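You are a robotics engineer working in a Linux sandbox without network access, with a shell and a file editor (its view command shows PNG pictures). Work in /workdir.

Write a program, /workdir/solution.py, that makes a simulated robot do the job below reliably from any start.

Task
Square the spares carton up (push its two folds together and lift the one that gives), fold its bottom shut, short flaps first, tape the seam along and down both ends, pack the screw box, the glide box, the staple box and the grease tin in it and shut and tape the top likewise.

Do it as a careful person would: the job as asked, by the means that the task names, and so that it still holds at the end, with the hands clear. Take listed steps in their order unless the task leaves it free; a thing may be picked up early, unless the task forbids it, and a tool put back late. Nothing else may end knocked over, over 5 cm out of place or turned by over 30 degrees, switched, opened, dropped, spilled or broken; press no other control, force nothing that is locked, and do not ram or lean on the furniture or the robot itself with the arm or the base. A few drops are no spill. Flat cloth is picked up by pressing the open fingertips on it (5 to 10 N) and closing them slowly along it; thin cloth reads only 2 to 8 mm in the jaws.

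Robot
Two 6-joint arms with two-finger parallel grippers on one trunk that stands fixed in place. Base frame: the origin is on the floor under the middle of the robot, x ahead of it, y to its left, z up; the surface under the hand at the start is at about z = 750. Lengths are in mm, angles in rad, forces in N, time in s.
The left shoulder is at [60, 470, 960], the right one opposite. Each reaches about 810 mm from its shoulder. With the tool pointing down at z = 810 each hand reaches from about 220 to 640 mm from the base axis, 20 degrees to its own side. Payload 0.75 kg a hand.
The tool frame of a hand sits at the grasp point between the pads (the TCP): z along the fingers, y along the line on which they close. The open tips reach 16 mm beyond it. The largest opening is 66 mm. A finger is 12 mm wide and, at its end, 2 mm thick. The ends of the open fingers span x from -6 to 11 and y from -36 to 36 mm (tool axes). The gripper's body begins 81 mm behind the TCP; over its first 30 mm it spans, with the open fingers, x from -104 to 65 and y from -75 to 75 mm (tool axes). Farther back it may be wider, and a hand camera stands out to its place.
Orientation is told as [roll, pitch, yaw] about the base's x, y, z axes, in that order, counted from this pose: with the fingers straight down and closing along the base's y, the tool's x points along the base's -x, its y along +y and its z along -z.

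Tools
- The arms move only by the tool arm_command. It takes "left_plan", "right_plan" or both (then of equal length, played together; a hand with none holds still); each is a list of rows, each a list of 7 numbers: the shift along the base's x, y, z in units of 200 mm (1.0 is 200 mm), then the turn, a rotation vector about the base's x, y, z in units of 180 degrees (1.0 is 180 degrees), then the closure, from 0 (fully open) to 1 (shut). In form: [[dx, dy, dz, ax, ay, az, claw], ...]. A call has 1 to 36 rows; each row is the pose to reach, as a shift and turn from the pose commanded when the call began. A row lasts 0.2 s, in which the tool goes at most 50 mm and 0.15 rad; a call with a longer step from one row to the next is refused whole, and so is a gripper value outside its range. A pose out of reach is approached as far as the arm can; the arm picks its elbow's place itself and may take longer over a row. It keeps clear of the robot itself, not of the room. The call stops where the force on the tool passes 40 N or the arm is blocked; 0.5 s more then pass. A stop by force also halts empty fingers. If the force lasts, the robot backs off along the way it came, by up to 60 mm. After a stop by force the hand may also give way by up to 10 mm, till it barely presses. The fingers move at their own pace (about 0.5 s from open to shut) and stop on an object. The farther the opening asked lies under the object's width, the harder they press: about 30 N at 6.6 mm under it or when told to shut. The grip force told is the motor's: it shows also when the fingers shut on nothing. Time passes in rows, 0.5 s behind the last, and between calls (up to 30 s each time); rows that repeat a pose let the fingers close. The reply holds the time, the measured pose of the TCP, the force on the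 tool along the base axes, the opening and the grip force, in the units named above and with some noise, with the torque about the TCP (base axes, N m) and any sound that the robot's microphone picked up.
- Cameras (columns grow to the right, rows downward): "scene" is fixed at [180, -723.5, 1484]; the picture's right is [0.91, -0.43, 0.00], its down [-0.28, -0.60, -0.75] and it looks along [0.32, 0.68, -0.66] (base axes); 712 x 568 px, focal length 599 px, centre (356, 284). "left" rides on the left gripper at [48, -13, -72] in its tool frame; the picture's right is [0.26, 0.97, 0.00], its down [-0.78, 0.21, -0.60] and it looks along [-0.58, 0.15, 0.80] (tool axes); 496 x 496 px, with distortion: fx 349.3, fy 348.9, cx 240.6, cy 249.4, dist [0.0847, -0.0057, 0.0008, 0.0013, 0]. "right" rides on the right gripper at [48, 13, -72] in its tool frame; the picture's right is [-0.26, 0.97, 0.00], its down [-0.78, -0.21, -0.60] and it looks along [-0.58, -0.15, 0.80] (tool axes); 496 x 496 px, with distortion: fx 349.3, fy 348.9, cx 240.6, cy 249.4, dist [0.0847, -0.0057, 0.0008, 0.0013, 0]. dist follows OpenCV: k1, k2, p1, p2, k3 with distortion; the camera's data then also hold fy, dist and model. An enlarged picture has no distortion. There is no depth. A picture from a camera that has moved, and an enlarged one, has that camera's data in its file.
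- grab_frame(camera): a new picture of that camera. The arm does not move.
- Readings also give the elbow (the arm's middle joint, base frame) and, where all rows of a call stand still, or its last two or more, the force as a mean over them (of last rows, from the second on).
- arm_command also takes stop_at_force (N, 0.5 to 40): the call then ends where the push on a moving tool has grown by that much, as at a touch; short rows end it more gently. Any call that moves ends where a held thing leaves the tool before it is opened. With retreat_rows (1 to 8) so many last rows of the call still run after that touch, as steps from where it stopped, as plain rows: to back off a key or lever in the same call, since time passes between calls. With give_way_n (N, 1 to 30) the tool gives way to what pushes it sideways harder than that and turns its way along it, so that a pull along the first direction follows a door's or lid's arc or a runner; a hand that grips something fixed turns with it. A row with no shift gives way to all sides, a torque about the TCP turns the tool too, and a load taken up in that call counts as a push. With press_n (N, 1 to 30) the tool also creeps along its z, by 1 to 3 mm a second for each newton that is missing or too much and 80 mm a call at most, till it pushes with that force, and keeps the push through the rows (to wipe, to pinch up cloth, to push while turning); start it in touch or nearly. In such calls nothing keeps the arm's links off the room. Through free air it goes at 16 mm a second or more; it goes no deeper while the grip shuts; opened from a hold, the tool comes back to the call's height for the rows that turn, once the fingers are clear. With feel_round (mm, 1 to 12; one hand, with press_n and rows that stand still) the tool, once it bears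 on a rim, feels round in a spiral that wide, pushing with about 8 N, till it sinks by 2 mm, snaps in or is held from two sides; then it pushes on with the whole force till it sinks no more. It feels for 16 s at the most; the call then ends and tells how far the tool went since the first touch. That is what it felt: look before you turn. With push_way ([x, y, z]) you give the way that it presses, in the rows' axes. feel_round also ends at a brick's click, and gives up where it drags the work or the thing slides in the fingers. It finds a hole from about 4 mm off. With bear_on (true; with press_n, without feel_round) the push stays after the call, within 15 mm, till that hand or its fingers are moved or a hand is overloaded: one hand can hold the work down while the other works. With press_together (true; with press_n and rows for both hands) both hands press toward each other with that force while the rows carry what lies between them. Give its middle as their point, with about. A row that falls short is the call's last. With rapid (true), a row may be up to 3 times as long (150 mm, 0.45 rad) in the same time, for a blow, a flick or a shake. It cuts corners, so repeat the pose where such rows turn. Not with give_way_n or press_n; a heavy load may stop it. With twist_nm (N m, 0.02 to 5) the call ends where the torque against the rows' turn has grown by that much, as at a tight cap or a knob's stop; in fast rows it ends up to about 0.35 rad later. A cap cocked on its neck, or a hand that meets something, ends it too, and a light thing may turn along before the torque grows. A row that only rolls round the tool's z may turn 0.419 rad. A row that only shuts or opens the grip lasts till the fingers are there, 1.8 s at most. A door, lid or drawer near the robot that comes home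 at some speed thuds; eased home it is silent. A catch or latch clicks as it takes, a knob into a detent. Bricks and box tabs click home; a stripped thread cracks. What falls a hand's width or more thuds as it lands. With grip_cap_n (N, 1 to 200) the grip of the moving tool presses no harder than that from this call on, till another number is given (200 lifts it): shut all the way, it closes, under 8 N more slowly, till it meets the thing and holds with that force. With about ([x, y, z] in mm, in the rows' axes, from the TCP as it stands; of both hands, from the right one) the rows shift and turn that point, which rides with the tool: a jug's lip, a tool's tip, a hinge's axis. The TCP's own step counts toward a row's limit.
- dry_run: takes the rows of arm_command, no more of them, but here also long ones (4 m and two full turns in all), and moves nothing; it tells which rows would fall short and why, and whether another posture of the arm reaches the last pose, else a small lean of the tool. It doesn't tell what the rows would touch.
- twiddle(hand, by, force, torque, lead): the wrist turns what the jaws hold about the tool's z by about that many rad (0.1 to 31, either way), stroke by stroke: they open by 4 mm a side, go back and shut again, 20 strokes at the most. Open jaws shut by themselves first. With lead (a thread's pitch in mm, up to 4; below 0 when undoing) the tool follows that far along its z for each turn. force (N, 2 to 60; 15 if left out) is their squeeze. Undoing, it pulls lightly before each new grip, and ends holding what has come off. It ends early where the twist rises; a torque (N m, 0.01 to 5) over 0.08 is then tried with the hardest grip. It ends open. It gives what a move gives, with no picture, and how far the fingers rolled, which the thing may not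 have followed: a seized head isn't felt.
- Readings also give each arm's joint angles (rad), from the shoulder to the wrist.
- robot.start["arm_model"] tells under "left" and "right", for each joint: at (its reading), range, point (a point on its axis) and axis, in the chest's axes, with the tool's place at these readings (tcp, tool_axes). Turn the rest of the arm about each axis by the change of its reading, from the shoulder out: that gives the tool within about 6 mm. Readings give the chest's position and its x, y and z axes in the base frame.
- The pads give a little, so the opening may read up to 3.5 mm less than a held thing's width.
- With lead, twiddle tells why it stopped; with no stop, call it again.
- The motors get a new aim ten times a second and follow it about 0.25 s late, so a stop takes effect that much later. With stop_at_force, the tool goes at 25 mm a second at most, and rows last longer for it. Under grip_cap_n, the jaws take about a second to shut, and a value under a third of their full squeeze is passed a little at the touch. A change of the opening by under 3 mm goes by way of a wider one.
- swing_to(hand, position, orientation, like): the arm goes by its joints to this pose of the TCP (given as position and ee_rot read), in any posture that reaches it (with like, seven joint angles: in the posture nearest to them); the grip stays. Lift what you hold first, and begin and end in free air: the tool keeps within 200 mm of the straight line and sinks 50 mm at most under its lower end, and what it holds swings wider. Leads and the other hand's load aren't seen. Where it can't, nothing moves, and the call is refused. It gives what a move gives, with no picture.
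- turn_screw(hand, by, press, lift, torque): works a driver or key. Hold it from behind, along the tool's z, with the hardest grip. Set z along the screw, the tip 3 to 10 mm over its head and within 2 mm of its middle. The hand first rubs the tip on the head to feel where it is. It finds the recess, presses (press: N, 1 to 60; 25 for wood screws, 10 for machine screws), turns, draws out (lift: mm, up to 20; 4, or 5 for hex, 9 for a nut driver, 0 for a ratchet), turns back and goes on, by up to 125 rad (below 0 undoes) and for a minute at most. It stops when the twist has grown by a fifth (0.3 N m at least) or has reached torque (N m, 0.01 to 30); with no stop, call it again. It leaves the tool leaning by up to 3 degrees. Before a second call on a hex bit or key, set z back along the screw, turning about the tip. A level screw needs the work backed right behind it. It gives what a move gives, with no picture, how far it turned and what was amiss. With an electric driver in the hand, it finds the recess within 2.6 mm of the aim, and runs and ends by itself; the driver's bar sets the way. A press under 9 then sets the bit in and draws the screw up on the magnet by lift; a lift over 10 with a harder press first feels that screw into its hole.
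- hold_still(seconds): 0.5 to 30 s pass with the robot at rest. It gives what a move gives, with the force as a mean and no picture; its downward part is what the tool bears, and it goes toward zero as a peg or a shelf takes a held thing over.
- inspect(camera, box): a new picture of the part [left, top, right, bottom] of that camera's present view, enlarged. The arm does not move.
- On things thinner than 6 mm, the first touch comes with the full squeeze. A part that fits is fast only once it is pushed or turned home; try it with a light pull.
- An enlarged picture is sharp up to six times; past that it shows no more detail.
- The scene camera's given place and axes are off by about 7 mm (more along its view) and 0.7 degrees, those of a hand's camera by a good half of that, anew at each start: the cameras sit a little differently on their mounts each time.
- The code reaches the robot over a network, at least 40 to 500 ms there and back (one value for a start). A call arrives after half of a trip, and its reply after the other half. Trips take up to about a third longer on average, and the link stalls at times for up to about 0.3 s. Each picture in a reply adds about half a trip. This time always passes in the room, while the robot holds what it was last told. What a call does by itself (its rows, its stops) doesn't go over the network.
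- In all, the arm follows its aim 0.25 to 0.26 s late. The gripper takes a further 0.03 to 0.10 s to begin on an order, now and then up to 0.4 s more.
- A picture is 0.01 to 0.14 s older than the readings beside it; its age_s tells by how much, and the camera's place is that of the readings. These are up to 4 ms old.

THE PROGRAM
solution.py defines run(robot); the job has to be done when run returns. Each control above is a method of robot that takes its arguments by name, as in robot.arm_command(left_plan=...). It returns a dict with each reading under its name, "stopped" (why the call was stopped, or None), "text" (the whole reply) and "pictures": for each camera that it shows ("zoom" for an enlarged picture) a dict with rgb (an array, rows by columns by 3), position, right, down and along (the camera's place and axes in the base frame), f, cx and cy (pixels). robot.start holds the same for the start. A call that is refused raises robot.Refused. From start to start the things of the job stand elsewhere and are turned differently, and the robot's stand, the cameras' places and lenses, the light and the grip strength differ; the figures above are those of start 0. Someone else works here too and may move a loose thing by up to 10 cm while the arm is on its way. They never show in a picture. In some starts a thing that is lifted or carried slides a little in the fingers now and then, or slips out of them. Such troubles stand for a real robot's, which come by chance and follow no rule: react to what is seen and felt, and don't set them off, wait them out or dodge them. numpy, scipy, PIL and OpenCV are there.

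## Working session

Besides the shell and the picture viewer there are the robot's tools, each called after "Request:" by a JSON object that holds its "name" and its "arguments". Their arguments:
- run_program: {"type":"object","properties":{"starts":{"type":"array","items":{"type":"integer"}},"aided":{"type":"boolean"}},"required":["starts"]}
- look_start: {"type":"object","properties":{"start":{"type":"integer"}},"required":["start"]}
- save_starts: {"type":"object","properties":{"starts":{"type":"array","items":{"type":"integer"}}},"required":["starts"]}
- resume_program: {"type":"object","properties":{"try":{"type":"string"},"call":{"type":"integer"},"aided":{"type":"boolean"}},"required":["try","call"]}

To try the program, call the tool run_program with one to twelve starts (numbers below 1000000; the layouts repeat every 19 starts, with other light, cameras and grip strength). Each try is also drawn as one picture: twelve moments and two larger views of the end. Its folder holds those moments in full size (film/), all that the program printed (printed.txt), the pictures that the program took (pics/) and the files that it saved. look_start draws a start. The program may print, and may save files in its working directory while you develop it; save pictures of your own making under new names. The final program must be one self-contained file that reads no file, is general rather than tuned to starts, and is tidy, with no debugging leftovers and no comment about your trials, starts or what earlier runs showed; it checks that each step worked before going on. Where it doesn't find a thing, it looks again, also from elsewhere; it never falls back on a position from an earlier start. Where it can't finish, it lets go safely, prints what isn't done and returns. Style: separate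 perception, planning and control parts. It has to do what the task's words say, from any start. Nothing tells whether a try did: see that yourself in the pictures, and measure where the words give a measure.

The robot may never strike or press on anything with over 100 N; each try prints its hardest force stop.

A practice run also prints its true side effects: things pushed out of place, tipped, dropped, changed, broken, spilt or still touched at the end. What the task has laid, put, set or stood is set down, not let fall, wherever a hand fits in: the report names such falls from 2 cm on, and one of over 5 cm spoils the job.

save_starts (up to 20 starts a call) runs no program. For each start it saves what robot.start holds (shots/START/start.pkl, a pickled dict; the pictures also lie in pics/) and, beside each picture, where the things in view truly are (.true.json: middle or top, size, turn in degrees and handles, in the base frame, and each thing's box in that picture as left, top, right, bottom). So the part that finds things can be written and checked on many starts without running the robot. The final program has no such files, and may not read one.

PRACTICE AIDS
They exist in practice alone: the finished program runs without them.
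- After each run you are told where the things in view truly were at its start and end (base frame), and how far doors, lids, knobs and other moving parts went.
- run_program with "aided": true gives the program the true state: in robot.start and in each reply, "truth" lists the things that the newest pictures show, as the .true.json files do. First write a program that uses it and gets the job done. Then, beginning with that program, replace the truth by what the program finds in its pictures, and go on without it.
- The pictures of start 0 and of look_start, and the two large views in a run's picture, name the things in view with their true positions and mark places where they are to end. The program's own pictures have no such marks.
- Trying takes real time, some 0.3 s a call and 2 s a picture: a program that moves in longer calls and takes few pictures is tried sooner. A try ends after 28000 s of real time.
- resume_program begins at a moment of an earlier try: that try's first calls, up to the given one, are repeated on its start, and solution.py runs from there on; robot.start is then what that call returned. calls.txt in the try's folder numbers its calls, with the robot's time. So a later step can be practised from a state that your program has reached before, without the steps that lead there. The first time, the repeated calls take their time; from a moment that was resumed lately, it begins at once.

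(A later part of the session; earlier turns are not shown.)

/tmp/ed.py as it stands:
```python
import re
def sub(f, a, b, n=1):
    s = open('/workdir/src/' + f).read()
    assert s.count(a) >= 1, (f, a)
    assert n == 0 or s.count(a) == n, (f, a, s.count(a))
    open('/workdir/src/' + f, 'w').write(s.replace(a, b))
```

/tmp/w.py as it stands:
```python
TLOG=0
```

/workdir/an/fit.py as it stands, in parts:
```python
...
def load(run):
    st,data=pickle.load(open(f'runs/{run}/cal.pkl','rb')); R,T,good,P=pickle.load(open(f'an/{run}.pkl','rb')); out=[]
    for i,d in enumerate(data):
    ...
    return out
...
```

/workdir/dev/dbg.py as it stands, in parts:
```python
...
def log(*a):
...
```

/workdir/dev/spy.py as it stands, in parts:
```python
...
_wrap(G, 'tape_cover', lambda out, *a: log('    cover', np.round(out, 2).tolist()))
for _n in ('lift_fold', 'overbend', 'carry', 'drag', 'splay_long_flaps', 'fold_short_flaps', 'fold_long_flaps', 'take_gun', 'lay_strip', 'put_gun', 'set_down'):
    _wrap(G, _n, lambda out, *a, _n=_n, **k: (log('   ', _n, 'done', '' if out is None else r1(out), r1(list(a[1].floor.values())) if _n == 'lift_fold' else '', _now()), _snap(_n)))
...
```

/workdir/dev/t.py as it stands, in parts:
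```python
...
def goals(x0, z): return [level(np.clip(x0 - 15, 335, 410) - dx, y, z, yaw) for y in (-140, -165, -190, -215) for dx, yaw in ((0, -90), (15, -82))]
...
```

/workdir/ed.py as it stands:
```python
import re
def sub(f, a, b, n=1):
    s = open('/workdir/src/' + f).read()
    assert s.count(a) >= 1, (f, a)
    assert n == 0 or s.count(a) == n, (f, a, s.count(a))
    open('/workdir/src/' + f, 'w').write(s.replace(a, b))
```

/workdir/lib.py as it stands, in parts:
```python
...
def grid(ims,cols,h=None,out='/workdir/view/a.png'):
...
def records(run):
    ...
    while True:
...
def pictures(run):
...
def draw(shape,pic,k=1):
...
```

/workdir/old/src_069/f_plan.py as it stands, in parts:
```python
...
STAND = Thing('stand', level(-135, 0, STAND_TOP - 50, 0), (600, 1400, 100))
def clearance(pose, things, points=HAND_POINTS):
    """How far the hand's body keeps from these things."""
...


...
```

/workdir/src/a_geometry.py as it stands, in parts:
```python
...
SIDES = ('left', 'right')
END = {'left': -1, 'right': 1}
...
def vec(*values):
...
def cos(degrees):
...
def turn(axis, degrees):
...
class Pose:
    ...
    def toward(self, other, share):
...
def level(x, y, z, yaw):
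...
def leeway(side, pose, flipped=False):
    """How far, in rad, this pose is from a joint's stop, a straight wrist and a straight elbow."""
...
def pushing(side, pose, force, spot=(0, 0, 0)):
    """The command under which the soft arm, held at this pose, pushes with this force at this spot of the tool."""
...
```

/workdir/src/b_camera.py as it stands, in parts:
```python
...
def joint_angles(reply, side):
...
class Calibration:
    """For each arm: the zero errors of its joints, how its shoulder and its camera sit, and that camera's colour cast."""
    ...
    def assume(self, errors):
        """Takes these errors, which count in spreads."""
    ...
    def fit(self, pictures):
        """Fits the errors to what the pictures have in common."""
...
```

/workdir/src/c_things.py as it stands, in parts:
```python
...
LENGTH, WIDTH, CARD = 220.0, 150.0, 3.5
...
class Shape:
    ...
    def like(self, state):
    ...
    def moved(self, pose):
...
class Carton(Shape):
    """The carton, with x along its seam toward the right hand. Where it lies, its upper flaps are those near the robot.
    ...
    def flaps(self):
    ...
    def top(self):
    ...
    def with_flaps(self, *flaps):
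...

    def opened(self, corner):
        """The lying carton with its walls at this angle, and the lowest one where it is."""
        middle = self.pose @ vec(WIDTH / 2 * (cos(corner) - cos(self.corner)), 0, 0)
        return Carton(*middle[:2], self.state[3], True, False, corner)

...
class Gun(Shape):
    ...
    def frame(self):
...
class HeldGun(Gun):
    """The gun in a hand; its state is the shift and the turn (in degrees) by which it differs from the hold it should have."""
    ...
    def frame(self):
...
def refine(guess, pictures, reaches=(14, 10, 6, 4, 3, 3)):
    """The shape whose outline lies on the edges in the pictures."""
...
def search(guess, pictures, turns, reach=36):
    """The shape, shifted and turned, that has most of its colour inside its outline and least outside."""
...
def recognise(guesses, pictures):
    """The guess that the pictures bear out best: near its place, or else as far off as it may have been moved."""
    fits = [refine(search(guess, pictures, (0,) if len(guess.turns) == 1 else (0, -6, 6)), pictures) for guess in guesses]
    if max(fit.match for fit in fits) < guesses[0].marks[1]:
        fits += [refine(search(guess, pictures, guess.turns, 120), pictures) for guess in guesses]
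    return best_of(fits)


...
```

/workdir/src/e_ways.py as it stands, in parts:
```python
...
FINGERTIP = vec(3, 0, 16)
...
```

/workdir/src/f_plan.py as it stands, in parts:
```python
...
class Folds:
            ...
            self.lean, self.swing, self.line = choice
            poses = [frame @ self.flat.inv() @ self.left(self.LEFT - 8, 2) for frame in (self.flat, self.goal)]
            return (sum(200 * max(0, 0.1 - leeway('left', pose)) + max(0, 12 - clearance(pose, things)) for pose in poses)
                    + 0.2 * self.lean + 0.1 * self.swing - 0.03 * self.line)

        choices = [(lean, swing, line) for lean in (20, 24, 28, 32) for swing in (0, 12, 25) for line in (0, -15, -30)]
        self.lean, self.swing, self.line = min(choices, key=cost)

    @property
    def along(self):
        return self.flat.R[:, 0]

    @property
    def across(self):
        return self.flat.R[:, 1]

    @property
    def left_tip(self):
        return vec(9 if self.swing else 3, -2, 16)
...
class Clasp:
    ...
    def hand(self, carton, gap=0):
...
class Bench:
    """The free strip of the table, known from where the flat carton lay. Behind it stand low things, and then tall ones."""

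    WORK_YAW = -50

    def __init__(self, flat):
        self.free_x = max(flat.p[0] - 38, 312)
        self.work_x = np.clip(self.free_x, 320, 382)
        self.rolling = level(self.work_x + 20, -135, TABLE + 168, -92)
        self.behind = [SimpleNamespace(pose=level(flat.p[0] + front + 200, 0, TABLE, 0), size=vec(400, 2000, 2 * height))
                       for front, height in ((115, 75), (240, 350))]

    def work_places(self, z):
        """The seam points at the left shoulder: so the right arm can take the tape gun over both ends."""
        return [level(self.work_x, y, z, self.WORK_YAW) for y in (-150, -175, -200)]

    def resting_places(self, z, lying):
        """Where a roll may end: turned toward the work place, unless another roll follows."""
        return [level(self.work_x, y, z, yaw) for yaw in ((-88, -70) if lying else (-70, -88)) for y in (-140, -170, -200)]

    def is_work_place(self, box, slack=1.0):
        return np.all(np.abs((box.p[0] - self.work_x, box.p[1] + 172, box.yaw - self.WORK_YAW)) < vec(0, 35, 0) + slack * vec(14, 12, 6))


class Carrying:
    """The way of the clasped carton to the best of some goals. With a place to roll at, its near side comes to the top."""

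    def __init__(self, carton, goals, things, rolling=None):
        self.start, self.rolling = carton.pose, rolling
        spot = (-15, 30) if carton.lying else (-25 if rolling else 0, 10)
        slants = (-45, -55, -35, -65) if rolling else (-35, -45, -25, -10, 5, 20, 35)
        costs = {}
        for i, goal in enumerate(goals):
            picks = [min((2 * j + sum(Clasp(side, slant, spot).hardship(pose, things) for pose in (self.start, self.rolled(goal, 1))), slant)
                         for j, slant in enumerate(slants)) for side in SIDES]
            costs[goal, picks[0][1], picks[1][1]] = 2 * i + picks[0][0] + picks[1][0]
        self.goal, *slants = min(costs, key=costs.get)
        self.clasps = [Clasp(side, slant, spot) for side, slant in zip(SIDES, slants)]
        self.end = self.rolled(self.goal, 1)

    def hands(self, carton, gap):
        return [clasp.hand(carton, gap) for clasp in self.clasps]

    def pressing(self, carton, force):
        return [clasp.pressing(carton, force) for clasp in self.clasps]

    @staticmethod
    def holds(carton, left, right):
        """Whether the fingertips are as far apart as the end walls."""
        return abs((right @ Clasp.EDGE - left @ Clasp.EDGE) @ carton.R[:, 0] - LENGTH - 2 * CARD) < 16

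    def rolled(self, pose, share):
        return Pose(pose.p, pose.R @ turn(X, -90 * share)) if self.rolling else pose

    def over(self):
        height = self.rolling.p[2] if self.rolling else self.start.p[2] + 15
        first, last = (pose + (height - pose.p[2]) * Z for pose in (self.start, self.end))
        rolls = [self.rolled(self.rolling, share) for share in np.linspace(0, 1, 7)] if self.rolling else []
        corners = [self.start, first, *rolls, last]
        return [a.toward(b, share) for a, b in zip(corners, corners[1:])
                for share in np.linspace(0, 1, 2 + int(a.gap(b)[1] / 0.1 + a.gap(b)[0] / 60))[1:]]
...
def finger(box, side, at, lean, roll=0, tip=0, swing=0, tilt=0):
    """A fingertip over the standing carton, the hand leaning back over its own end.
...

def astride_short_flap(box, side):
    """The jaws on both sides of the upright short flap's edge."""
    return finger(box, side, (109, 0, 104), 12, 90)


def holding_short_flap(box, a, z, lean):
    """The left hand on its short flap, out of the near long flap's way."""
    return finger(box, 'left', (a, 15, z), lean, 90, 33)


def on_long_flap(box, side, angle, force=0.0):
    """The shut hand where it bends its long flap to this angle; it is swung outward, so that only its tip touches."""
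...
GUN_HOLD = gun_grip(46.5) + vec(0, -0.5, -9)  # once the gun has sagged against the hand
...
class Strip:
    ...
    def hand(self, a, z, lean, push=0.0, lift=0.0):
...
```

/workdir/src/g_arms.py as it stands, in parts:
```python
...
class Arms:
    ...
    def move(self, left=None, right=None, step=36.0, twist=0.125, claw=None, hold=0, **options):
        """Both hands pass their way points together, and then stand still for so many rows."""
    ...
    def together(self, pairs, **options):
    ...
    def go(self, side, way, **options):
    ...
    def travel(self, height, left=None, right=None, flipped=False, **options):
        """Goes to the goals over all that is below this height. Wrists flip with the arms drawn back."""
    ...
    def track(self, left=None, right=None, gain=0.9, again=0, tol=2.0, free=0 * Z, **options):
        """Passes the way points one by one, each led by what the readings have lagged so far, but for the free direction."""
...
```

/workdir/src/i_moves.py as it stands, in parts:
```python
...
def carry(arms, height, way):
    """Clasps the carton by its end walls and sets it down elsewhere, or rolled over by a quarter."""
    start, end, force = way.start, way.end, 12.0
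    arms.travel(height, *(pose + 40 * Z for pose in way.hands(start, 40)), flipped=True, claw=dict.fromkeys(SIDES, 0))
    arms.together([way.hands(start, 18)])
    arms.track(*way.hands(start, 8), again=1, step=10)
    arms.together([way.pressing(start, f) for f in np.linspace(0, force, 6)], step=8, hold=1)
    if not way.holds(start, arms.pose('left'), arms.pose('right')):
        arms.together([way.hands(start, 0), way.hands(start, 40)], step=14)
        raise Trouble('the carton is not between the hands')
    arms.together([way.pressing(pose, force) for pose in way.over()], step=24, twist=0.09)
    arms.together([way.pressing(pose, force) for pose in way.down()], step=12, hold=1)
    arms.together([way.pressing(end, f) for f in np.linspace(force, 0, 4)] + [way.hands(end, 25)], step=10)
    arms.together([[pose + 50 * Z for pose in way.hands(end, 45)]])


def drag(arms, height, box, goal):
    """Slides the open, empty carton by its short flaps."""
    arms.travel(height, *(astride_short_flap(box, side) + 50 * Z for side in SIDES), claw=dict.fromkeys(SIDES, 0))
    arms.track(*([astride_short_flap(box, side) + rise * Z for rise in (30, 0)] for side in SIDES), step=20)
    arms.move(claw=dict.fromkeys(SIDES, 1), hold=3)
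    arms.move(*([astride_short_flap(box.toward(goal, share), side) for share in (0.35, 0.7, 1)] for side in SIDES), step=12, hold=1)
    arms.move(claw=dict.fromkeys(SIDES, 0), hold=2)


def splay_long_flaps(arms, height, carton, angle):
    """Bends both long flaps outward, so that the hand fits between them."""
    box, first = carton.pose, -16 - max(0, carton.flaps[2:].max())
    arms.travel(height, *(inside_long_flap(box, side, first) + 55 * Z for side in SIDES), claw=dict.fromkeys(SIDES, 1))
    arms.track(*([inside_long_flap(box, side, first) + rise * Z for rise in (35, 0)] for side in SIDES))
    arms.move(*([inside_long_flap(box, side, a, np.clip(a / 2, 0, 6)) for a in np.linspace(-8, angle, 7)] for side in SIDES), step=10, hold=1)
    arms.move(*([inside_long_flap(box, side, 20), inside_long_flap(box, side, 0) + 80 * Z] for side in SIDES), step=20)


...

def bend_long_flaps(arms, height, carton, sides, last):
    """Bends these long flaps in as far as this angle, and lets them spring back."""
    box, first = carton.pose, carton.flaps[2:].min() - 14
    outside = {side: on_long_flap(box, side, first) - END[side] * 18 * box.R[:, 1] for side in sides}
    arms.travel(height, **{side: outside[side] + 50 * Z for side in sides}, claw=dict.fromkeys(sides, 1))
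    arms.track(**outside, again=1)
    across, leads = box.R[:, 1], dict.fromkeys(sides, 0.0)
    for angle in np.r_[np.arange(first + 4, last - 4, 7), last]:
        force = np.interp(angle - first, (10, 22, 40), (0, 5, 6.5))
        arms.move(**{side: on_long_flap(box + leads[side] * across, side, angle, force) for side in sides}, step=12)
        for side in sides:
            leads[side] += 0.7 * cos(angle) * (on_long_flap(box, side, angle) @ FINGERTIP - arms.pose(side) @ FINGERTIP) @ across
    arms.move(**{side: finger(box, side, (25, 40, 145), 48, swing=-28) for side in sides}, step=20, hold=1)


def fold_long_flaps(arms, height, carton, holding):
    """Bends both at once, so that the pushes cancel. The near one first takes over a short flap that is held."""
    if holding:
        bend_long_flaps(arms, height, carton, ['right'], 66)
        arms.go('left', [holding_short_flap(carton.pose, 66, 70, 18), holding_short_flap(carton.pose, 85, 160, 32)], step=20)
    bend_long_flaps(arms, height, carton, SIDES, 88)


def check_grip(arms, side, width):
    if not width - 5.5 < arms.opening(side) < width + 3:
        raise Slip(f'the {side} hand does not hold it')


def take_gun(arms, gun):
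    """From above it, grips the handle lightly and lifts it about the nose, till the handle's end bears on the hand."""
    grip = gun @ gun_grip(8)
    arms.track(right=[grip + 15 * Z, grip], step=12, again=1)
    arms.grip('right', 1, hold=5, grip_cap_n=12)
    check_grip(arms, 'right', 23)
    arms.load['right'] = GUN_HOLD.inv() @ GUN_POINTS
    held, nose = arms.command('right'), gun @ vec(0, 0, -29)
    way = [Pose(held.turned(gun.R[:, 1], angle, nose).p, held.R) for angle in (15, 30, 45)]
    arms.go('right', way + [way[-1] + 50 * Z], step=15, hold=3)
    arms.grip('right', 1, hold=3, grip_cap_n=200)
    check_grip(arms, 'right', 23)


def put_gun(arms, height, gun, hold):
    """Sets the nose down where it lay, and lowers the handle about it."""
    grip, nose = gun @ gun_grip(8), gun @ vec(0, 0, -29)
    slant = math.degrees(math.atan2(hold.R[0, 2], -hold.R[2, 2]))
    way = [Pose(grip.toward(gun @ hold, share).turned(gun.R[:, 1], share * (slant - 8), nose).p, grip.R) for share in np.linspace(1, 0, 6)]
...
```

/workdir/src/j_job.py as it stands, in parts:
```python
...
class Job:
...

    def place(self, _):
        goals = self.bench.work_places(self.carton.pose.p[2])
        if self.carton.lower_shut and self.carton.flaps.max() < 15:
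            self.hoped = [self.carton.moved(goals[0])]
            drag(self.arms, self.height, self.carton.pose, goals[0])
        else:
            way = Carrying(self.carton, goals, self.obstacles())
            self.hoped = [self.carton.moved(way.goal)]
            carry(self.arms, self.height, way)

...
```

```bash
cd /workdir && cat lib.py | head -70; cat > /tmp/e1.py <<'E'
from lib import *
ims=[]
for run,k in (('079_start9',157),('079_start9',192),('079_start18',157)):
    P=[p for p in pictures(run) if k-4<p.call<=k and p.side=='left']
    R=records(run); st=pickle.load(open(glob.glob(f'runs/{run}*/start.pkl')[0],'rb')); C=Calibration(st); C.assume(R[k-1][4])
    g=HeldGun(C.hand('right',joint_angles(R[k-1][2],'right')),GUN_HOLD); f=refine(g,P,(24,16,10,6,4,3,3)); print(f.match,f.state.round(1))
    ims+=[draw(p,[f]) for p in P]
grid(ims,4,350)
E
rm -f view/a.png; ./py /tmp/e1.py
```

```text
import os; os.environ['OMP_NUM_THREADS']=os.environ['OPENBLAS_NUM_THREADS']='1'
import glob,pickle,json,time,sys
for f in sorted(glob.glob('/workdir/src/*.py')): exec(compile(open(f).read(),f,'exec'))
np.set_printoptions(precision=2,suppress=True,linewidth=200)
def trace(side, ways, show=True, n=8, flipped=False):
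    q0=None; worst=9; fast=0
    for i,(a,b) in enumerate(zip(ways[:1]+ways[:-1],ways)):
        for s in np.linspace(0,1,n+1)[1:]:
            P=a.toward(b,s); q=posture(side,P,flipped)
            if q0 is not None: fast=max(fast,np.abs(q-q0).max())
            q0=q; worst=min(worst,leeway(side,P,flipped))
        if show: print(i,P.p.round(),round(stretch(side,P)),q)
    return round(worst,2),round(fast,2)
def grid(ims,cols,h=None,out='/workdir/view/a.png'):
    h=h or ims[0].shape[0]; ims=[cv2.resize(i,(int(i.shape[1]*h/i.shape[0]),h),interpolation=cv2.INTER_AREA if i.shape[0]>h else cv2.INTER_CUBIC) for i in ims]
    rows=[np.hstack(ims[i:i+cols]) for i in range(0,len(ims),cols)]; W=max(r.shape[1] for r in rows)
    cv2.imwrite(out,np.vstack([np.pad(r,((0,0),(0,W-r.shape[1]),(0,0))) for r in rows])[:,:,::-1])
def records(run):
    out=[]; fh=open(glob.glob(f'/workdir/runs/{run}*/rec.pkl')[0],'rb')
    while True:
        try: out.append(pickle.load(fh))
        except EOFError: return out
def pictures(run):
    out=[]; R=records(run); C=Calibration(pickle.load(open(glob.glob(f'/workdir/runs/{run}*/start.pkl')[0],'rb'))); C.assume(R[-1][4] if len(R[-1][4])==34 else np.c_[R[-1][4][:24].reshape(2,12),np.zeros((2,5))].ravel()/C.SPREAD)
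    last=None
    for i,(name,k,r,sent,err) in enumerate(R):
        if 'left_joint angles' in r: last=r
        for n,p in r.get('pictures',{}).items():
            side=k['camera']
            if side not in SIDES or last is None: continue
            q=posture(side,camera_pose(p)@C.mount[side].inv(),joint_angles(last,side)[4]<0)
            P=Picture({**p,'rgb':cv2.imdecode(p['rgb'],1)},side,q,last[side+'_opening']); P.reply=r; P.cal=C; P.call=i; P.last=last
            P.truth={t['name'].replace('spares carton ', ''): t for t in r.get('truth', [])}; out.append(P)
    try: C._balance(out[:16])
    except Exception: pass
    C.cast={s:np.nan_to_num(c,nan=1) for s,c in C.cast.items()}
    for P in out: C.place(P)
    return out
def draw(shape,pic,k=1):
    im=cv2.resize(pic.rgb,None,fx=k,fy=k,interpolation=cv2.INTER_CUBIC); im[cv2.resize(pic.clear,None,fx=k,fy=k)<.5]//=2; im[cv2.resize(pic.clear,None,fx=k,fy=k)<.5,2]+=40
    for sh in shape if isinstance(shape,list) else [shape]:
        if sh is None: continue
        parts=sh.parts(); o=Outline(parts,pic)
        if len(o.rows)==0: continue
        g,pl=o.edges(parts,3)
        for p,gg,w in zip(pic.project(o.points(parts)),g,pl): cv2.circle(im,tuple(np.round(((p+.5)*k-.5)*4).astype(int)),5,(0,255,0) if w>.5 and abs(gg)<2.2 else (255,0,255),-1,shift=2)
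    return im
def survey_of(run):
    A=pictures(run); C=A[0].cal; f=f'/workdir/an/e_{run}.pkl'
    if os.path.exists(f): C.assume(pickle.load(open(f,'rb')))
    T={}
    for p in A: C.place(p); T.update(p.truth)
    return A,T
def true_item(T,n):
    t=T[n]; return Item(n,*t['centre'][:2],t['foot_top_z'][0],t['yaw']+90*(t['size'][1]>t['size'][0]))
def crop(im,c,r):
    c=np.nan_to_num(c)
    x,y=int(np.clip(c[0]-r,0,im.shape[1]-2*r)),int(np.clip(c[1]-r,0,im.shape[0]-2*r)); return im[y:y+2*r,x:x+2*r]Traceback (most recent call last):
  File "/tmp/e1.py", line 6, in <module>
    g=HeldGun(C.hand('right',joint_angles(R[k-1][2],'right')),GUN_HOLD); f=refine(g,P,(24,16,10,6,4,3,3)); print(f.match,f.state.round(1))
                             ~~~~~~~~~~~~^^^^^^^^^^^^^^^^^^^
  File "/workdir/src/b_camera.py", line 17, in joint_angles
    return np.delete(np.array(reply[side + '_joint angles'], float), 2)
                              ~~~~~^^^^^^^^^^^^^^^^^^^^^^^^
KeyError: 'right_joint angles'
```

```bash
cd /workdir && cat > /tmp/e1.py <<'E'
from lib import *
ims=[]
for run,k in (('079_start9',157),('079_start9',192),('079_start18',157)):
    P=[p for p in pictures(run) if k-4<p.call<=k and p.side=='left'][-2:]; C=P[0].cal
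    g=HeldGun(C.hand('right',joint_angles(P[0].last,'right')),GUN_HOLD); f=refine(g,P,(24,16,10,6,4,3,3)); print(f.match,f.state.round(1),[p.call for p in P], P[-1].truth.get('red tape gun',{}).get('centre'), (f.frame@vec(-141.5,50.5,0)).round())
    ims+=[draw(f,p) for p in P]
grid(ims,3,400)
E
rm -f view/a.png; ./py /tmp/e1.py
```

```text
0.15026892135493564 [ 1.5  0.2  1.9 -0.7  1.9  0.4] [154, 156] [404.0, -177.0, 1184.0] [ 372. -210. 1173.]
0.6228633348430906 [-1.5 -0.9  1.4 -0.6 -0.7  0.2] [189, 191] [369.0, -208.0, 1174.0] [ 374. -209. 1172.]
0.6334904586299185 [-0.9  1.2 -1.3  3.5  0.4  0.6] [154, 156] [418.0, -199.0, 1172.0] [ 420. -203. 1170.]
```

View /workdir/view/a.png

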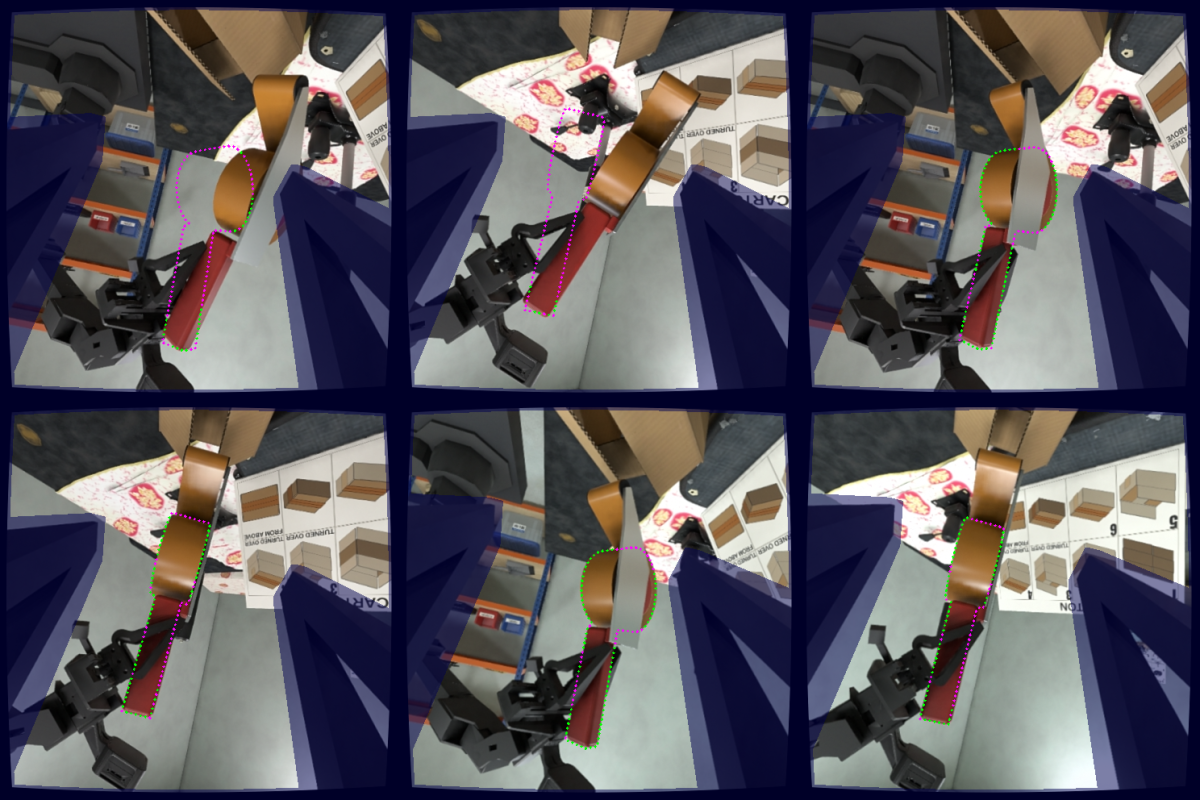

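```bash
cd /workdir && cp -r src old/src_079 && cat > /tmp/e.py <<'E'
from ed import sub
def cut(f,a,b,new):
    s=open('src/'+f).read(); i=s.index(a); j=s.index(b,i); open('src/'+f,'w').write(s[:i]+new+s[j:])
cut('i_moves.py','def bend_long_flaps','def check_grip','''def fold_long_flaps(arms, height, carton, holding):
    """Bends both at once, so that the pushes cancel, and lets them spring back.

    Where the left hand is holding its short flap, the near long flap goes ahead and takes that one over."""
    box, first = carton.pose, carton.flaps[2:].min() - 14
    across, leads = box.R[:, 1], dict.fromkeys(SIDES, 0.0)

    def bend(sides, angles):
        for angle in angles:
            force = np.interp(angle - first, (10, 22, 40), (0, 5, 6.5))
            arms.move(**{side: on_long_flap(box + leads[side] * across, side, angle, force) for side in sides}, step=12)
            for side in sides:
                leads[side] += 0.7 * cos(angle) * (on_long_flap(box, side, angle) @ FINGERTIP - arms.pose(side) @ FINGERTIP) @ across

    def begin(*sides):
        outside = {side: on_long_flap(box, side, first) - END[side] * 18 * across for side in sides}
        arms.travel(height, **{side: outside[side] + 50 * Z for side in sides}, claw=dict.fromkeys(sides, 1))
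        arms.track(**outside, again=1)
        bend(sides, np.arange(60, first, -7)[::-1])

    if holding:
        begin('right')
        arms.go('left', [holding_short_flap(box, 66, 70, 18), holding_short_flap(box, 85, 160, 32)], step=20)
        begin('left')
    else:
        begin(*SIDES)
    bend(SIDES, (67, 74, 81, 88))
    arms.move(*(on_long_flap(box, side, 35) + 45 * Z for side in SIDES), step=20, hold=1)


''')
cut('i_moves.py','def drag','def splay_long_flaps','''def slide(arms, height, box, goal):
    """Slides the standing carton over the table by its end walls."""
    def hands(pose, gap=0, force=0, rise=0):
        return [on_end_wall(pose, side, gap, force) + rise * Z for side in SIDES]

    arms.travel(height, *hands(box, 35, rise=40), claw=dict.fromkeys(SIDES, 0))
    arms.track(*zip(hands(box, 25), hands(box, 8)), again=1, step=14)
    arms.together([hands(box, 0, force) for force in (0, 3, 6, 9)], step=8)
    arms.together([hands(box.toward(goal, share), 0, 9) for share in np.linspace(0.2, 1, 5)], step=12, hold=1)
    arms.together([hands(goal, 0, force) for force in (6, 3, 0)] + [hands(goal, 25)], step=10)
    arms.move(*hands(goal, 40, rise=50))


''')
sub('i_moves.py','and sets it down elsewhere, or rolled over by a quarter.','and sets it down rolled over by a quarter.')
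cut('f_plan.py','def astride_short_flap','def holding_short_flap','''def on_end_wall(box, side, gap, force):
    """The open fingertips high on the end wall, at this gap from it or pushing with this force."""
    pose = finger(box, side, (LENGTH / 2 + CARD + 5 + gap, 0, 22), 45)
    return pushing(side, pose, -END[side] * force * box.R[:, 0], FINGERTIP)


''')
sub('f_plan.py','''to the best of some goals. With a place to roll at, its near side comes to the top."""

    def __init__(self, carton, goals, things, rolling=None):''','''to the best of some goals, past the place where its near side is rolled to the top."""

    def __init__(self, carton, goals, things, rolling):''')
sub('f_plan.py','''        spot = (-15, 30) if carton.lying else (-25 if rolling else 0, 10)
        slants = (-45, -55, -35, -65) if rolling else (-35, -45, -25, -10, 5, 20, 35)
''','''        spot, slants = (-15, 30) if carton.lying else (-25, 10), (-45, -55, -35, -65)
''')
sub('f_plan.py','''    def rolled(self, pose, share):
        return Pose(pose.p, pose.R @ turn(X, -90 * share)) if self.rolling else pose

    def over(self):
        height = self.rolling.p[2] if self.rolling else self.start.p[2] + 15
        first, last = (pose + (height - pose.p[2]) * Z for pose in (self.start, self.end))
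        rolls = [self.rolled(self.rolling, share) for share in np.linspace(0, 1, 7)] if self.rolling else []
        corners = [self.start, first, *rolls, last]''','''    @staticmethod
    def rolled(pose, share):
        return Pose(pose.p, pose.R @ turn(X, -90 * share))

    def over(self):
        first, last = (pose + (self.rolling.p[2] - pose.p[2]) * Z for pose in (self.start, self.end))
        corners = [self.start, first, *(self.rolled(self.rolling, share) for share in np.linspace(0, 1, 7)), last]''')
cut('f_plan.py','    def work_places','    def resting_places','''    def work_place(self, z):
        """The seam points at the left shoulder: so the right arm can take the tape gun over both ends."""
        return level(self.work_x, -155, z, -50)

''')
sub('f_plan.py','''    WORK_YAW = -50

''','')
cut('f_plan.py','    def is_work_place','class Carrying','''    def is_work_place(self, box, slack=1.0):
        place = self.work_place(box.p[2])
        return np.all(np.abs([*(box.p - place.p)[:2], box.yaw - place.yaw]) < slack * vec(14, 20, 6))


''')
cut('j_job.py','    def place(self','    def splay','''    def place(self, _):
        goal = self.bench.work_place(self.carton.pose.p[2])
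        self.hoped = [self.carton.moved(goal)]
        slide(self.arms, self.height, self.carton.pose, goal)

''')
sub('c_things.py','''    @property
    def pose(self):
        return level(''','''    def variants(self):
        """What else it may look like in its place."""
        return []

    @property
    def pose(self):
        return level(''')
sub('c_things.py','''    def opened(self, corner):''','''    def variants(self):
        far, near = self.flaps[2:]
        pairs = [] if self.lying else [pair for angle in (-18, 3, 25, 47) for pair in ((angle, near), (far, angle))]
        return [self.with_flaps(*self.flaps[:2], *pair) for pair in pairs]

    def opened(self, corner):''')
sub('c_things.py','''    if max(fit.match for fit in fits) < guesses[0].marks[1]:
        fits += [refine(search(guess, pictures, guess.turns, 120), pictures) for guess in guesses]
''','''    for attempt in range(3):
        best = max(fits, key=lambda fit: fit.match)
        if best.match < best.marks[1]:
            more = best.variants() if attempt else [search(guess, pictures, guess.turns, 120) for guess in guesses]
            fits += [refine(shape, pictures) for shape in more]
''')
sub('c_things.py','or else as far off as it may have been moved."""','or else as far off as it may have been moved, or changed."""')
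s=open('dev/spy.py').read(); s=s.replace("'drag'","'slide'"); open('dev/spy.py','w').write(s)
E
./py /tmp/e.py; cat > /tmp/e1.py <<'E'
from lib import *
for run,k,st,cl in (('079_start18',500,[371,-163,748,-54,91,70,88,47,47],True),('078_start13',140,[388,-158,747,-49,87,88,88,47,47],False),('078_start18',146,[367,-151,747,-49,87,88,88,47,47],False),('078_start18',167,[413,-46,747,-2,87,89,90,2,12],False)):
    P=[p for p in pictures(run) if k-5<p.call<=k][-2:]; t=time.time()
    f=recognise([Carton(0,0,0,False,cl).like(st)],P); print(run,f and (f.state.round(),round(f.match,2)),round(time.time()-t,1))
for x,y,yaw,z in ((382,-155,-50,800),(382,-140,-88,800),(320,-155,-50,875),(382,-200,-70,875),(302,-180,-56,800),(420,-120,-36,875),(407,-46,-10,875),(300,-250,-90,800)):
    b=level(x,y,z,yaw); print(x,y,yaw,[[round(float(leeway(s,on_end_wall(b,s,g,f)+h*Z)),2) for g,f,h in ((35,0,40),(0,9,0))]+[round(clearance(on_end_wall(b,s,35,0),[STAND]))] for s in SIDES])
E
./py /tmp/e1.py
```

```text
079_start18 (array([ 305., -181.,  748.,  -57.,   91.,   72.,   88.,    3.,   45.]), np.float64(0.81)) 1.9
078_start13 (array([ 419., -123.,  746.,  -39.,   88.,   88.,   88.,   28.,   22.]), np.float64(0.87)) 1.7
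078_start18 (array([412., -46., 748.,  -2.,  88.,  88.,  88.,  43.,  13.]), np.float64(0.8)) 1.8
078_start18 (array([404., -75., 746.,  -2.,  87.,  89.,  90.,   2.,  47.]), np.float64(0.83)) 1.7
382 -155 -50 [[0.2, 0.17, 32], [0.46, 0.45, 296]]
382 -140 -88 [[0.49, 0.43, 137], [0.85, 0.76, 154]]
320 -155 -50 [[0.41, 0.34, 83], [0.57, 0.71, 272]]
382 -200 -70 [[0.29, 0.23, 124], [0.7, 0.83, 254]]
302 -180 -56 [[0.21, 0.18, 8], [0.67, 0.62, 201]]
420 -120 -36 [[0.53, 0.46, 89], [-0.07, 0.0, 369]]
407 -46 -10 [[0.76, 0.67, 83], [-0.06, 0.0, 324]]
300 -250 -90 [[0.38, 0.35, 68], [0.58, 0.47, 68]]
```

```bash
cd /workdir && cat > /tmp/e.py <<'E'
from ed import sub
sub('c_things.py','''    for attempt in range(3):
        best = max(fits, key=lambda fit: fit.match)
        if best.match < best.marks[1]:
            more = best.variants() if attempt else [search(guess, pictures, guess.turns, 120) for guess in guesses]
            fits += [refine(shape, pictures) for shape in more]
''','''    if max(fit.match for fit in fits) < guesses[0].marks[1]:
        fits += [refine(search(guess, pictures, guess.turns, 120), pictures) for guess in guesses]
    for _ in range(2):
        fits += [refine(variant, pictures) for variant in max(fits, key=lambda fit: fit.match).variants()]
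''')
sub('f_plan.py','''    """The open fingertips high on the end wall, at this gap from it or pushing with this force."""
    pose = finger(box, side, (LENGTH / 2 + CARD + 5 + gap, 0, 22), 45)''','''    """The shut hand high on its end wall, at this gap from it or pushing with this force."""
    pose = finger(box, side, (LENGTH / 2 + CARD + 5 + gap, 0, 22), 45, swing=-25)''')
sub('i_moves.py',"*hands(box, 35, rise=40), claw=dict.fromkeys(SIDES, 0))","*hands(box, 35, rise=40), claw=dict.fromkeys(SIDES, 1))")
E
./py /tmp/e.py; ./py /tmp/e1.py; cat > /tmp/e2.py <<'E'
from lib import *
import re
for run in ('079_start18','079_start9','074_start3'):
    P=pictures(run); L=open(glob.glob(f'/workdir/runs/{run}*/log.txt')[0]).read().split('\n')
    for l in L:
        m=re.search(r"see carton \[([-\d,]+)\] m=(\S+) d=\S+ (S)(\w).*c=(\d+)",l)
        if m:
            st=list(map(float,m[1].split(','))); c=Carton(0,0,0,False,m[4]=='c').like(st); k=int(m[5])
            Q=[q for q in P if k-3<q.call<=k][-2:]; f=recognise([c],Q)
            if not f or np.abs(f.state-st).max()>5: print(run,k,st,m[2],f and (f.state.round(),round(f.match,2)),len(Q))
E
./py /tmp/e2.py
```

```text
079_start18 (array([ 305., -181.,  749.,  -57.,   91.,   73.,   88.,    3.,   45.]), np.float64(0.82)) 3.0
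078_start13 (array([ 419., -123.,  746.,  -39.,   88.,   88.,   88.,   28.,   22.]), np.float64(0.89)) 2.8
078_start18 (array([412., -46., 748.,  -1.,  87.,  88.,  88.,   2.,  12.]), np.float64(0.9)) 2.8
078_start18 (array([404., -75., 746.,  -2.,  87.,  89.,  90.,   2.,  47.]), np.float64(0.83)) 2.8
382 -155 -50 [[0.08, 0.06, 39], [0.65, 0.62, 266]]
382 -140 -88 [[0.57, 0.42, 178], [0.57, 0.51, 121]]
320 -155 -50 [[0.17, 0.09, 84], [0.88, 0.93, 231]]
382 -200 -70 [[0.63, 0.58, 145], [1.02, 0.95, 215]]
302 -180 -56 [[0.05, 0.04, 13], [0.8, 0.69, 166]]
420 -120 -36 [[0.2, 0.12, 101], [0.16, 0.41, 369]]
407 -46 -10 [[0.59, 0.49, 83], [-0.07, 0.0, 330]]
300 -250 -90 [[0.45, 0.28, 110], [0.43, 0.37, 43]]
079_start18 454 [371.0, -163.0, 748.0, -54.0, 91.0, 90.0, 90.0, -22.0, -17.0] 0.85 (array([ 371., -164.,  750.,  -54.,   92.,   90.,   90.,  -20.,   -1.]), np.float64(0.89)) 1
079_start18 500 [305.0, -181.0, 748.0, -57.0, 91.0, 72.0, 88.0, 47.0, 45.0] 0.60 (array([ 305., -181.,  749.,  -57.,   91.,   73.,   88.,    3.,   45.]), np.float64(0.82)) 2
079_start18 503 [305.0, -181.0, 748.0, -57.0, 91.0, 74.0, 88.0, 47.0, 44.0] 0.65 (array([ 306., -182.,  748.,  -56.,   91.,   80.,   88.,    3.,   44.]), np.float64(0.85)) 2
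079_start18 523 [305.0, -181.0, 748.0, -57.0, 91.0, 73.0, 88.0, 47.0, 45.0] 0.59 (array([ 305., -181.,  749.,  -57.,   91.,   71.,   88.,    3.,   45.]), np.float64(0.81)) 2
079_start18 526 [305.0, -181.0, 748.0, -57.0, 91.0, 79.0, 88.0, 47.0, 45.0] 0.64 (array([ 306., -181.,  748.,  -56.,   91.,   80.,   88.,    3.,   44.]), np.float64(0.86)) 2
079_start18 546 [305.0, -181.0, 748.0, -57.0, 91.0, 79.0, 88.0, 47.0, 45.0] 0.58 (array([ 305., -181.,  749.,  -57.,   91.,   78.,   88.,    3.,   45.]), np.float64(0.81)) 2
079_start18 549 [305.0, -181.0, 748.0, -57.0, 91.0, 80.0, 88.0, 46.0, 45.0] 0.64 (array([ 306., -182.,  748.,  -57.,   91.,   80.,   88.,    3.,   45.]), np.float64(0.86)) 2
079_start9 593 [314.0, -166.0, 750.0, -56.0, 90.0, 90.0, 90.0, 90.0, 90.0] 0.75 (array([ 315., -166.,  750.,  -56.,   90.,   90.,   90.,   90.,   48.]), np.float64(0.77)) 2
074_start3 96 [320.0, -150.0, 748.0, -49.0, 88.0, 0.0, -4.0, 1.0, -1.0] 0.85 (array([ 320., -150.,  747.,  -49.,   88.,    0.,   -5.,    1.,   25.]), np.float64(0.86)) 2
074_start3 125 [373.0, -110.0, 748.0, -42.0, 90.0, 88.0, 88.0, 44.0, 30.0] 0.77 (array([ 374., -110.,  748.,  -41.,   89.,   88.,   88.,   25.,   30.]), np.float64(0.81)) 2
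074_start3 144 [322.0, -150.0, 748.0, -49.0, 89.0, 88.0, 88.0, 24.0, 28.0] 0.76 (array([ 321., -151.,  749.,  -49.,   89.,   87.,   88.,   24.,   46.]), np.float64(0.78)) 2
074_start3 255 [326.0, -157.0, 749.0, -40.0, 90.0, 90.0, 90.0, 90.0, 90.0] 0.71 (array([ 326., -157.,  748.,  -39.,   90.,   90.,   90.,   89.,   40.]), np.float64(0.75)) 2
074_start3 258 [326.0, -158.0, 749.0, -40.0, 90.0, 90.0, 90.0, 90.0, 90.0] 0.72 (array([ 327., -158.,  749.,  -40.,   90.,   90.,   90.,   90.,   50.]), np.float64(0.77)) 2
```

```bash
cd /workdir && cat > /tmp/e.py <<'E'
from ed import sub
sub('c_things.py','''    for _ in range(2):
        fits += [refine(variant, pictures) for variant in max(fits, key=lambda fit: fit.match).variants()]
''','''    for _ in range(2):
        best = max(fits, key=lambda fit: fit.match)
        fits += [fit for fit in (refine(variant, pictures) for variant in best.variants()) if fit.match > best.match + 0.07]
''')
sub('f_plan.py',"0, 22), 45, swing=-25)","0, 22), 37, swing=-25)")
E
./py /tmp/e.py; ./py /tmp/e1.py;  ./b.sh dev/spy.py /tmp/w.py && echo built; cat > s.sh <<'E'
#!/bin/bash
# s.sh [run] : short story of each start
cd /workdir; n=${1:-$(ls runs | tail -1 | cut -d_ -f1)}; for d in runs/${n}_*; do echo "=== $d"; python3 - $d <<'P'
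import sys,re
L=open(sys.argv[1]+'/log.txt').read().split('\n'); out=[]
for i,l in enumerate(L):
    if l.startswith('=='):
        m=re.match(r'== (.*) (\d) t=(\d+) c=(\d+)',l); w=m[1].split(); out.append('\n '+w[0]+' '+w[-2][:3]+w[-1][:3]+('' if m[2]=='0' else '#'+m[2])+' c'+m[4])
    elif 'see carton' in l:
        m=re.search(r'\[(.*)\] m=(\S+).*true (\S+) yaw (\S+) (.*) t=',l)
        if m and not out[-1].startswith('\n pack'): out.append(' [%s m%s | %s]'%(m[1],m[2][1:],' '.join(x for x in m[5].split() if not x.endswith('90') and x[:2] in ('ft','bt','fb','bb'))))
    elif 'TROUBLE' in l or 'NOTHING' in l or 'Error' in l: out.append('\n   '+l.strip()[:230])
    elif 'heard' in l and not re.fullmatch(r'(rip|snap|[ ,;]|\(.*?\))*',l.split('heard:')[1]): out.append(' ~'+l.strip()[2:40])
    elif 'cover' in l or 'hold [' in l: out.append(' '+l.strip().split(' t=')[0])
    elif 'set_down' in l: out[-1]+=' '+l.split()[2]
print(''.join(out).replace('\n pack',' pack'))
P
done; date
E
chmod +x s.sh; ./s.sh 079 | head -30
```

```text
079_start18 (array([ 305., -181.,  748.,  -57.,   91.,   72.,   88.,    3.,   45.]), np.float64(0.81)) 3.0
078_start13 (array([ 419., -123.,  746.,  -39.,   88.,   88.,   88.,   28.,   22.]), np.float64(0.87)) 2.8
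078_start18 (array([412., -46., 748.,  -1.,  87.,  88.,  88.,   2.,  12.]), np.float64(0.9)) 2.9
078_start18 (array([404., -75., 746.,  -2.,  87.,  89.,  90.,   2.,  47.]), np.float64(0.83)) 2.8
382 -155 -50 [[0.25, 0.21, 50], [0.69, 0.66, 265]]
382 -140 -88 [[0.57, 0.43, 176], [0.51, 0.4, 128]]
320 -155 -50 [[0.4, 0.32, 98], [0.93, 0.97, 235]]
382 -200 -70 [[0.71, 0.55, 154], [1.04, 0.9, 222]]
302 -180 -56 [[0.23, 0.18, 25], [0.93, 0.8, 168]]
420 -120 -36 [[0.43, 0.36, 115], [0.17, 0.45, 365]]
407 -46 -10 [[0.67, 0.56, 98], [-0.08, 0.0, 329]]
300 -250 -90 [[0.44, 0.26, 112], [0.46, 0.4, 54]]
built
=== runs/079_start13

 find thethi c0 [440,-140,750,-83,2,0,0,0,0 m.79 | ]
 square carup c33 [392,-71,749,-90,79,1,-2,0,-1 m.94 | ]
 stand botup c60 [385,-141,748,-89,92,-1,-1,1,0 m.91 | ]
 place forfol c79 [381,-153,747,-49,88,-1,-2,0,0 m.93 | ]
 fold botshu c98 [378,-159,747,-50,87,90,90,-1,-1 m.86 | ] [379,-159,747,-53,91,88,88,49,46 m.90 | fbf47 bbf49]
 tape thebot c140 hold [-201.3, 35.1, -10.5] [3.6, -1.6, 0.6] [378,-158,749,-53,91,88,88,48,45 m.84 | fbf47 bbf49] [379,-159,748,-53,91,90,90,90,90 m.85 | ] cover [1.0, 1.0, 1.0]
 lay itssid c202 [388,-139,749,-89,89,0,-3,1,-2 m.87 | ]
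 stand itupr c222 [384,-141,749,-87,89,-1,-1,1,1 m.81 | ]
 place forpac c241 [388,-158,747,-50,88,-4,-5,0,1 m.85 | ]
 open flawid c251 [388,-161,747,-51,88,-4,-5,-19,-18 m.81 | ftf-18 btf-18] pack glibox c260 -2.3 -2.7 pack scrbox c305 -3.0 -1.0 pack stabox c350 4.0 -2.3 pack gretin c394
   TROUBLE Slip('stopped in row 4 (left hand): the held thing left the tool; the commanded pose is now the measured one') t=867 c=403 @ move:1129 < go:1137 < take_item:1444 < take:1652 < pack:1666 < <lambda>:1495 < <lambda>:1501 [389,-160,747,-51,88,-4,-5,-19,-18 m.79 | ftf-18 btf-18] pack gretin#1 c414 -2.2 -4.3
 fold topshu c459 [388,-161,748,-51,89,90,90,-20,-18 m.86 | ftf-18 btf-18] [370,-172,748,-57,88,73,88,42,45 m.83 | ftf43 btf48]
 tape thetop c520 hold [-202.2, 33.8, -12.1] [4.1, 0.3, -1.0] [369,-170,750,-57,89,80,88,40,46 m.85 | ftf43 btf48] [369,-172,749,-57,88,90,90,90,90 m.78 | ] cover [1.0, 1.0, 1.0]
=== runs/079_start18

 find thethi c0 [384,-209,750,-108,2,0,0,0,0 m.86 | ]
 square carup c33 [366,-144,749,-90,79,-1,-2,0,0 m.80 | ]
 stand botup c60 [375,-140,748,-87,90,-3,0,1,-1 m.86 | ]
 place forfol c79 [368,-151,747,-49,87,-2,-2,0,0 m.91 | ]
 fold botshu c98 [366,-154,747,-46,86,90,90,0,0 m.84 | ] [372,-152,748,-48,88,88,88,48,46 m.90 | fbf47 bbf49]
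 tape thebot c140 hold [-200.1, 33.8, -14.5] [3.5, 0.3, 0.6] [372,-151,749,-48,89,88,88,48,46 m.94 | fbf47 bbf49] [372,-152,749,-48,88,90,90,90,90 m.83 | ] cover [1.0, 1.0, 1.0]
 lay itssid c202 [374,-140,750,-87,91,0,-4,0,0 m.85 | ]
 stand itupr c222 [371,-138,748,-88,91,-3,-3,0,0 m.82 | ]
 place forpac c241 [374,-158,747,-51,91,-5,-5,-1,1 m.84 | ]
 open flawid c251 [370,-163,747,-54,91,-6,-4,-21,-17 m.83 | ftf-20 btf-17] pack glibox c260 -1.2 1.2 pack scrbox c305 -0.8 -1.5 pack stabox c350 -3.8 -1.4 pack gretin c395 -3.4 -2.3
 fold topshu c439 [371,-163,748,-54,91,90,90,-22,-17 m.85 | ftf-20 btf-17] [305,-181,748,-57,91,72,88,47,45 m.60 | ftf3 btf46] [305,-181,748,-57,91,74,88,47,44 m.65 | ftf3 btf46]
 tape thetop c503
   TROUBLE Trouble('left hand out of reach, approached as far as the arm can') t=1025 c=508 @ move:1129 < together:1134 < carry:1304 < place:1608 < <lambda>:1501 [305,-181,748,-57,91,73,88,47,45 m.59 | ftf3 btf46] [305,-181,748,-57,91,79,88,47,45 m.64 | ftf3 btf46]
```

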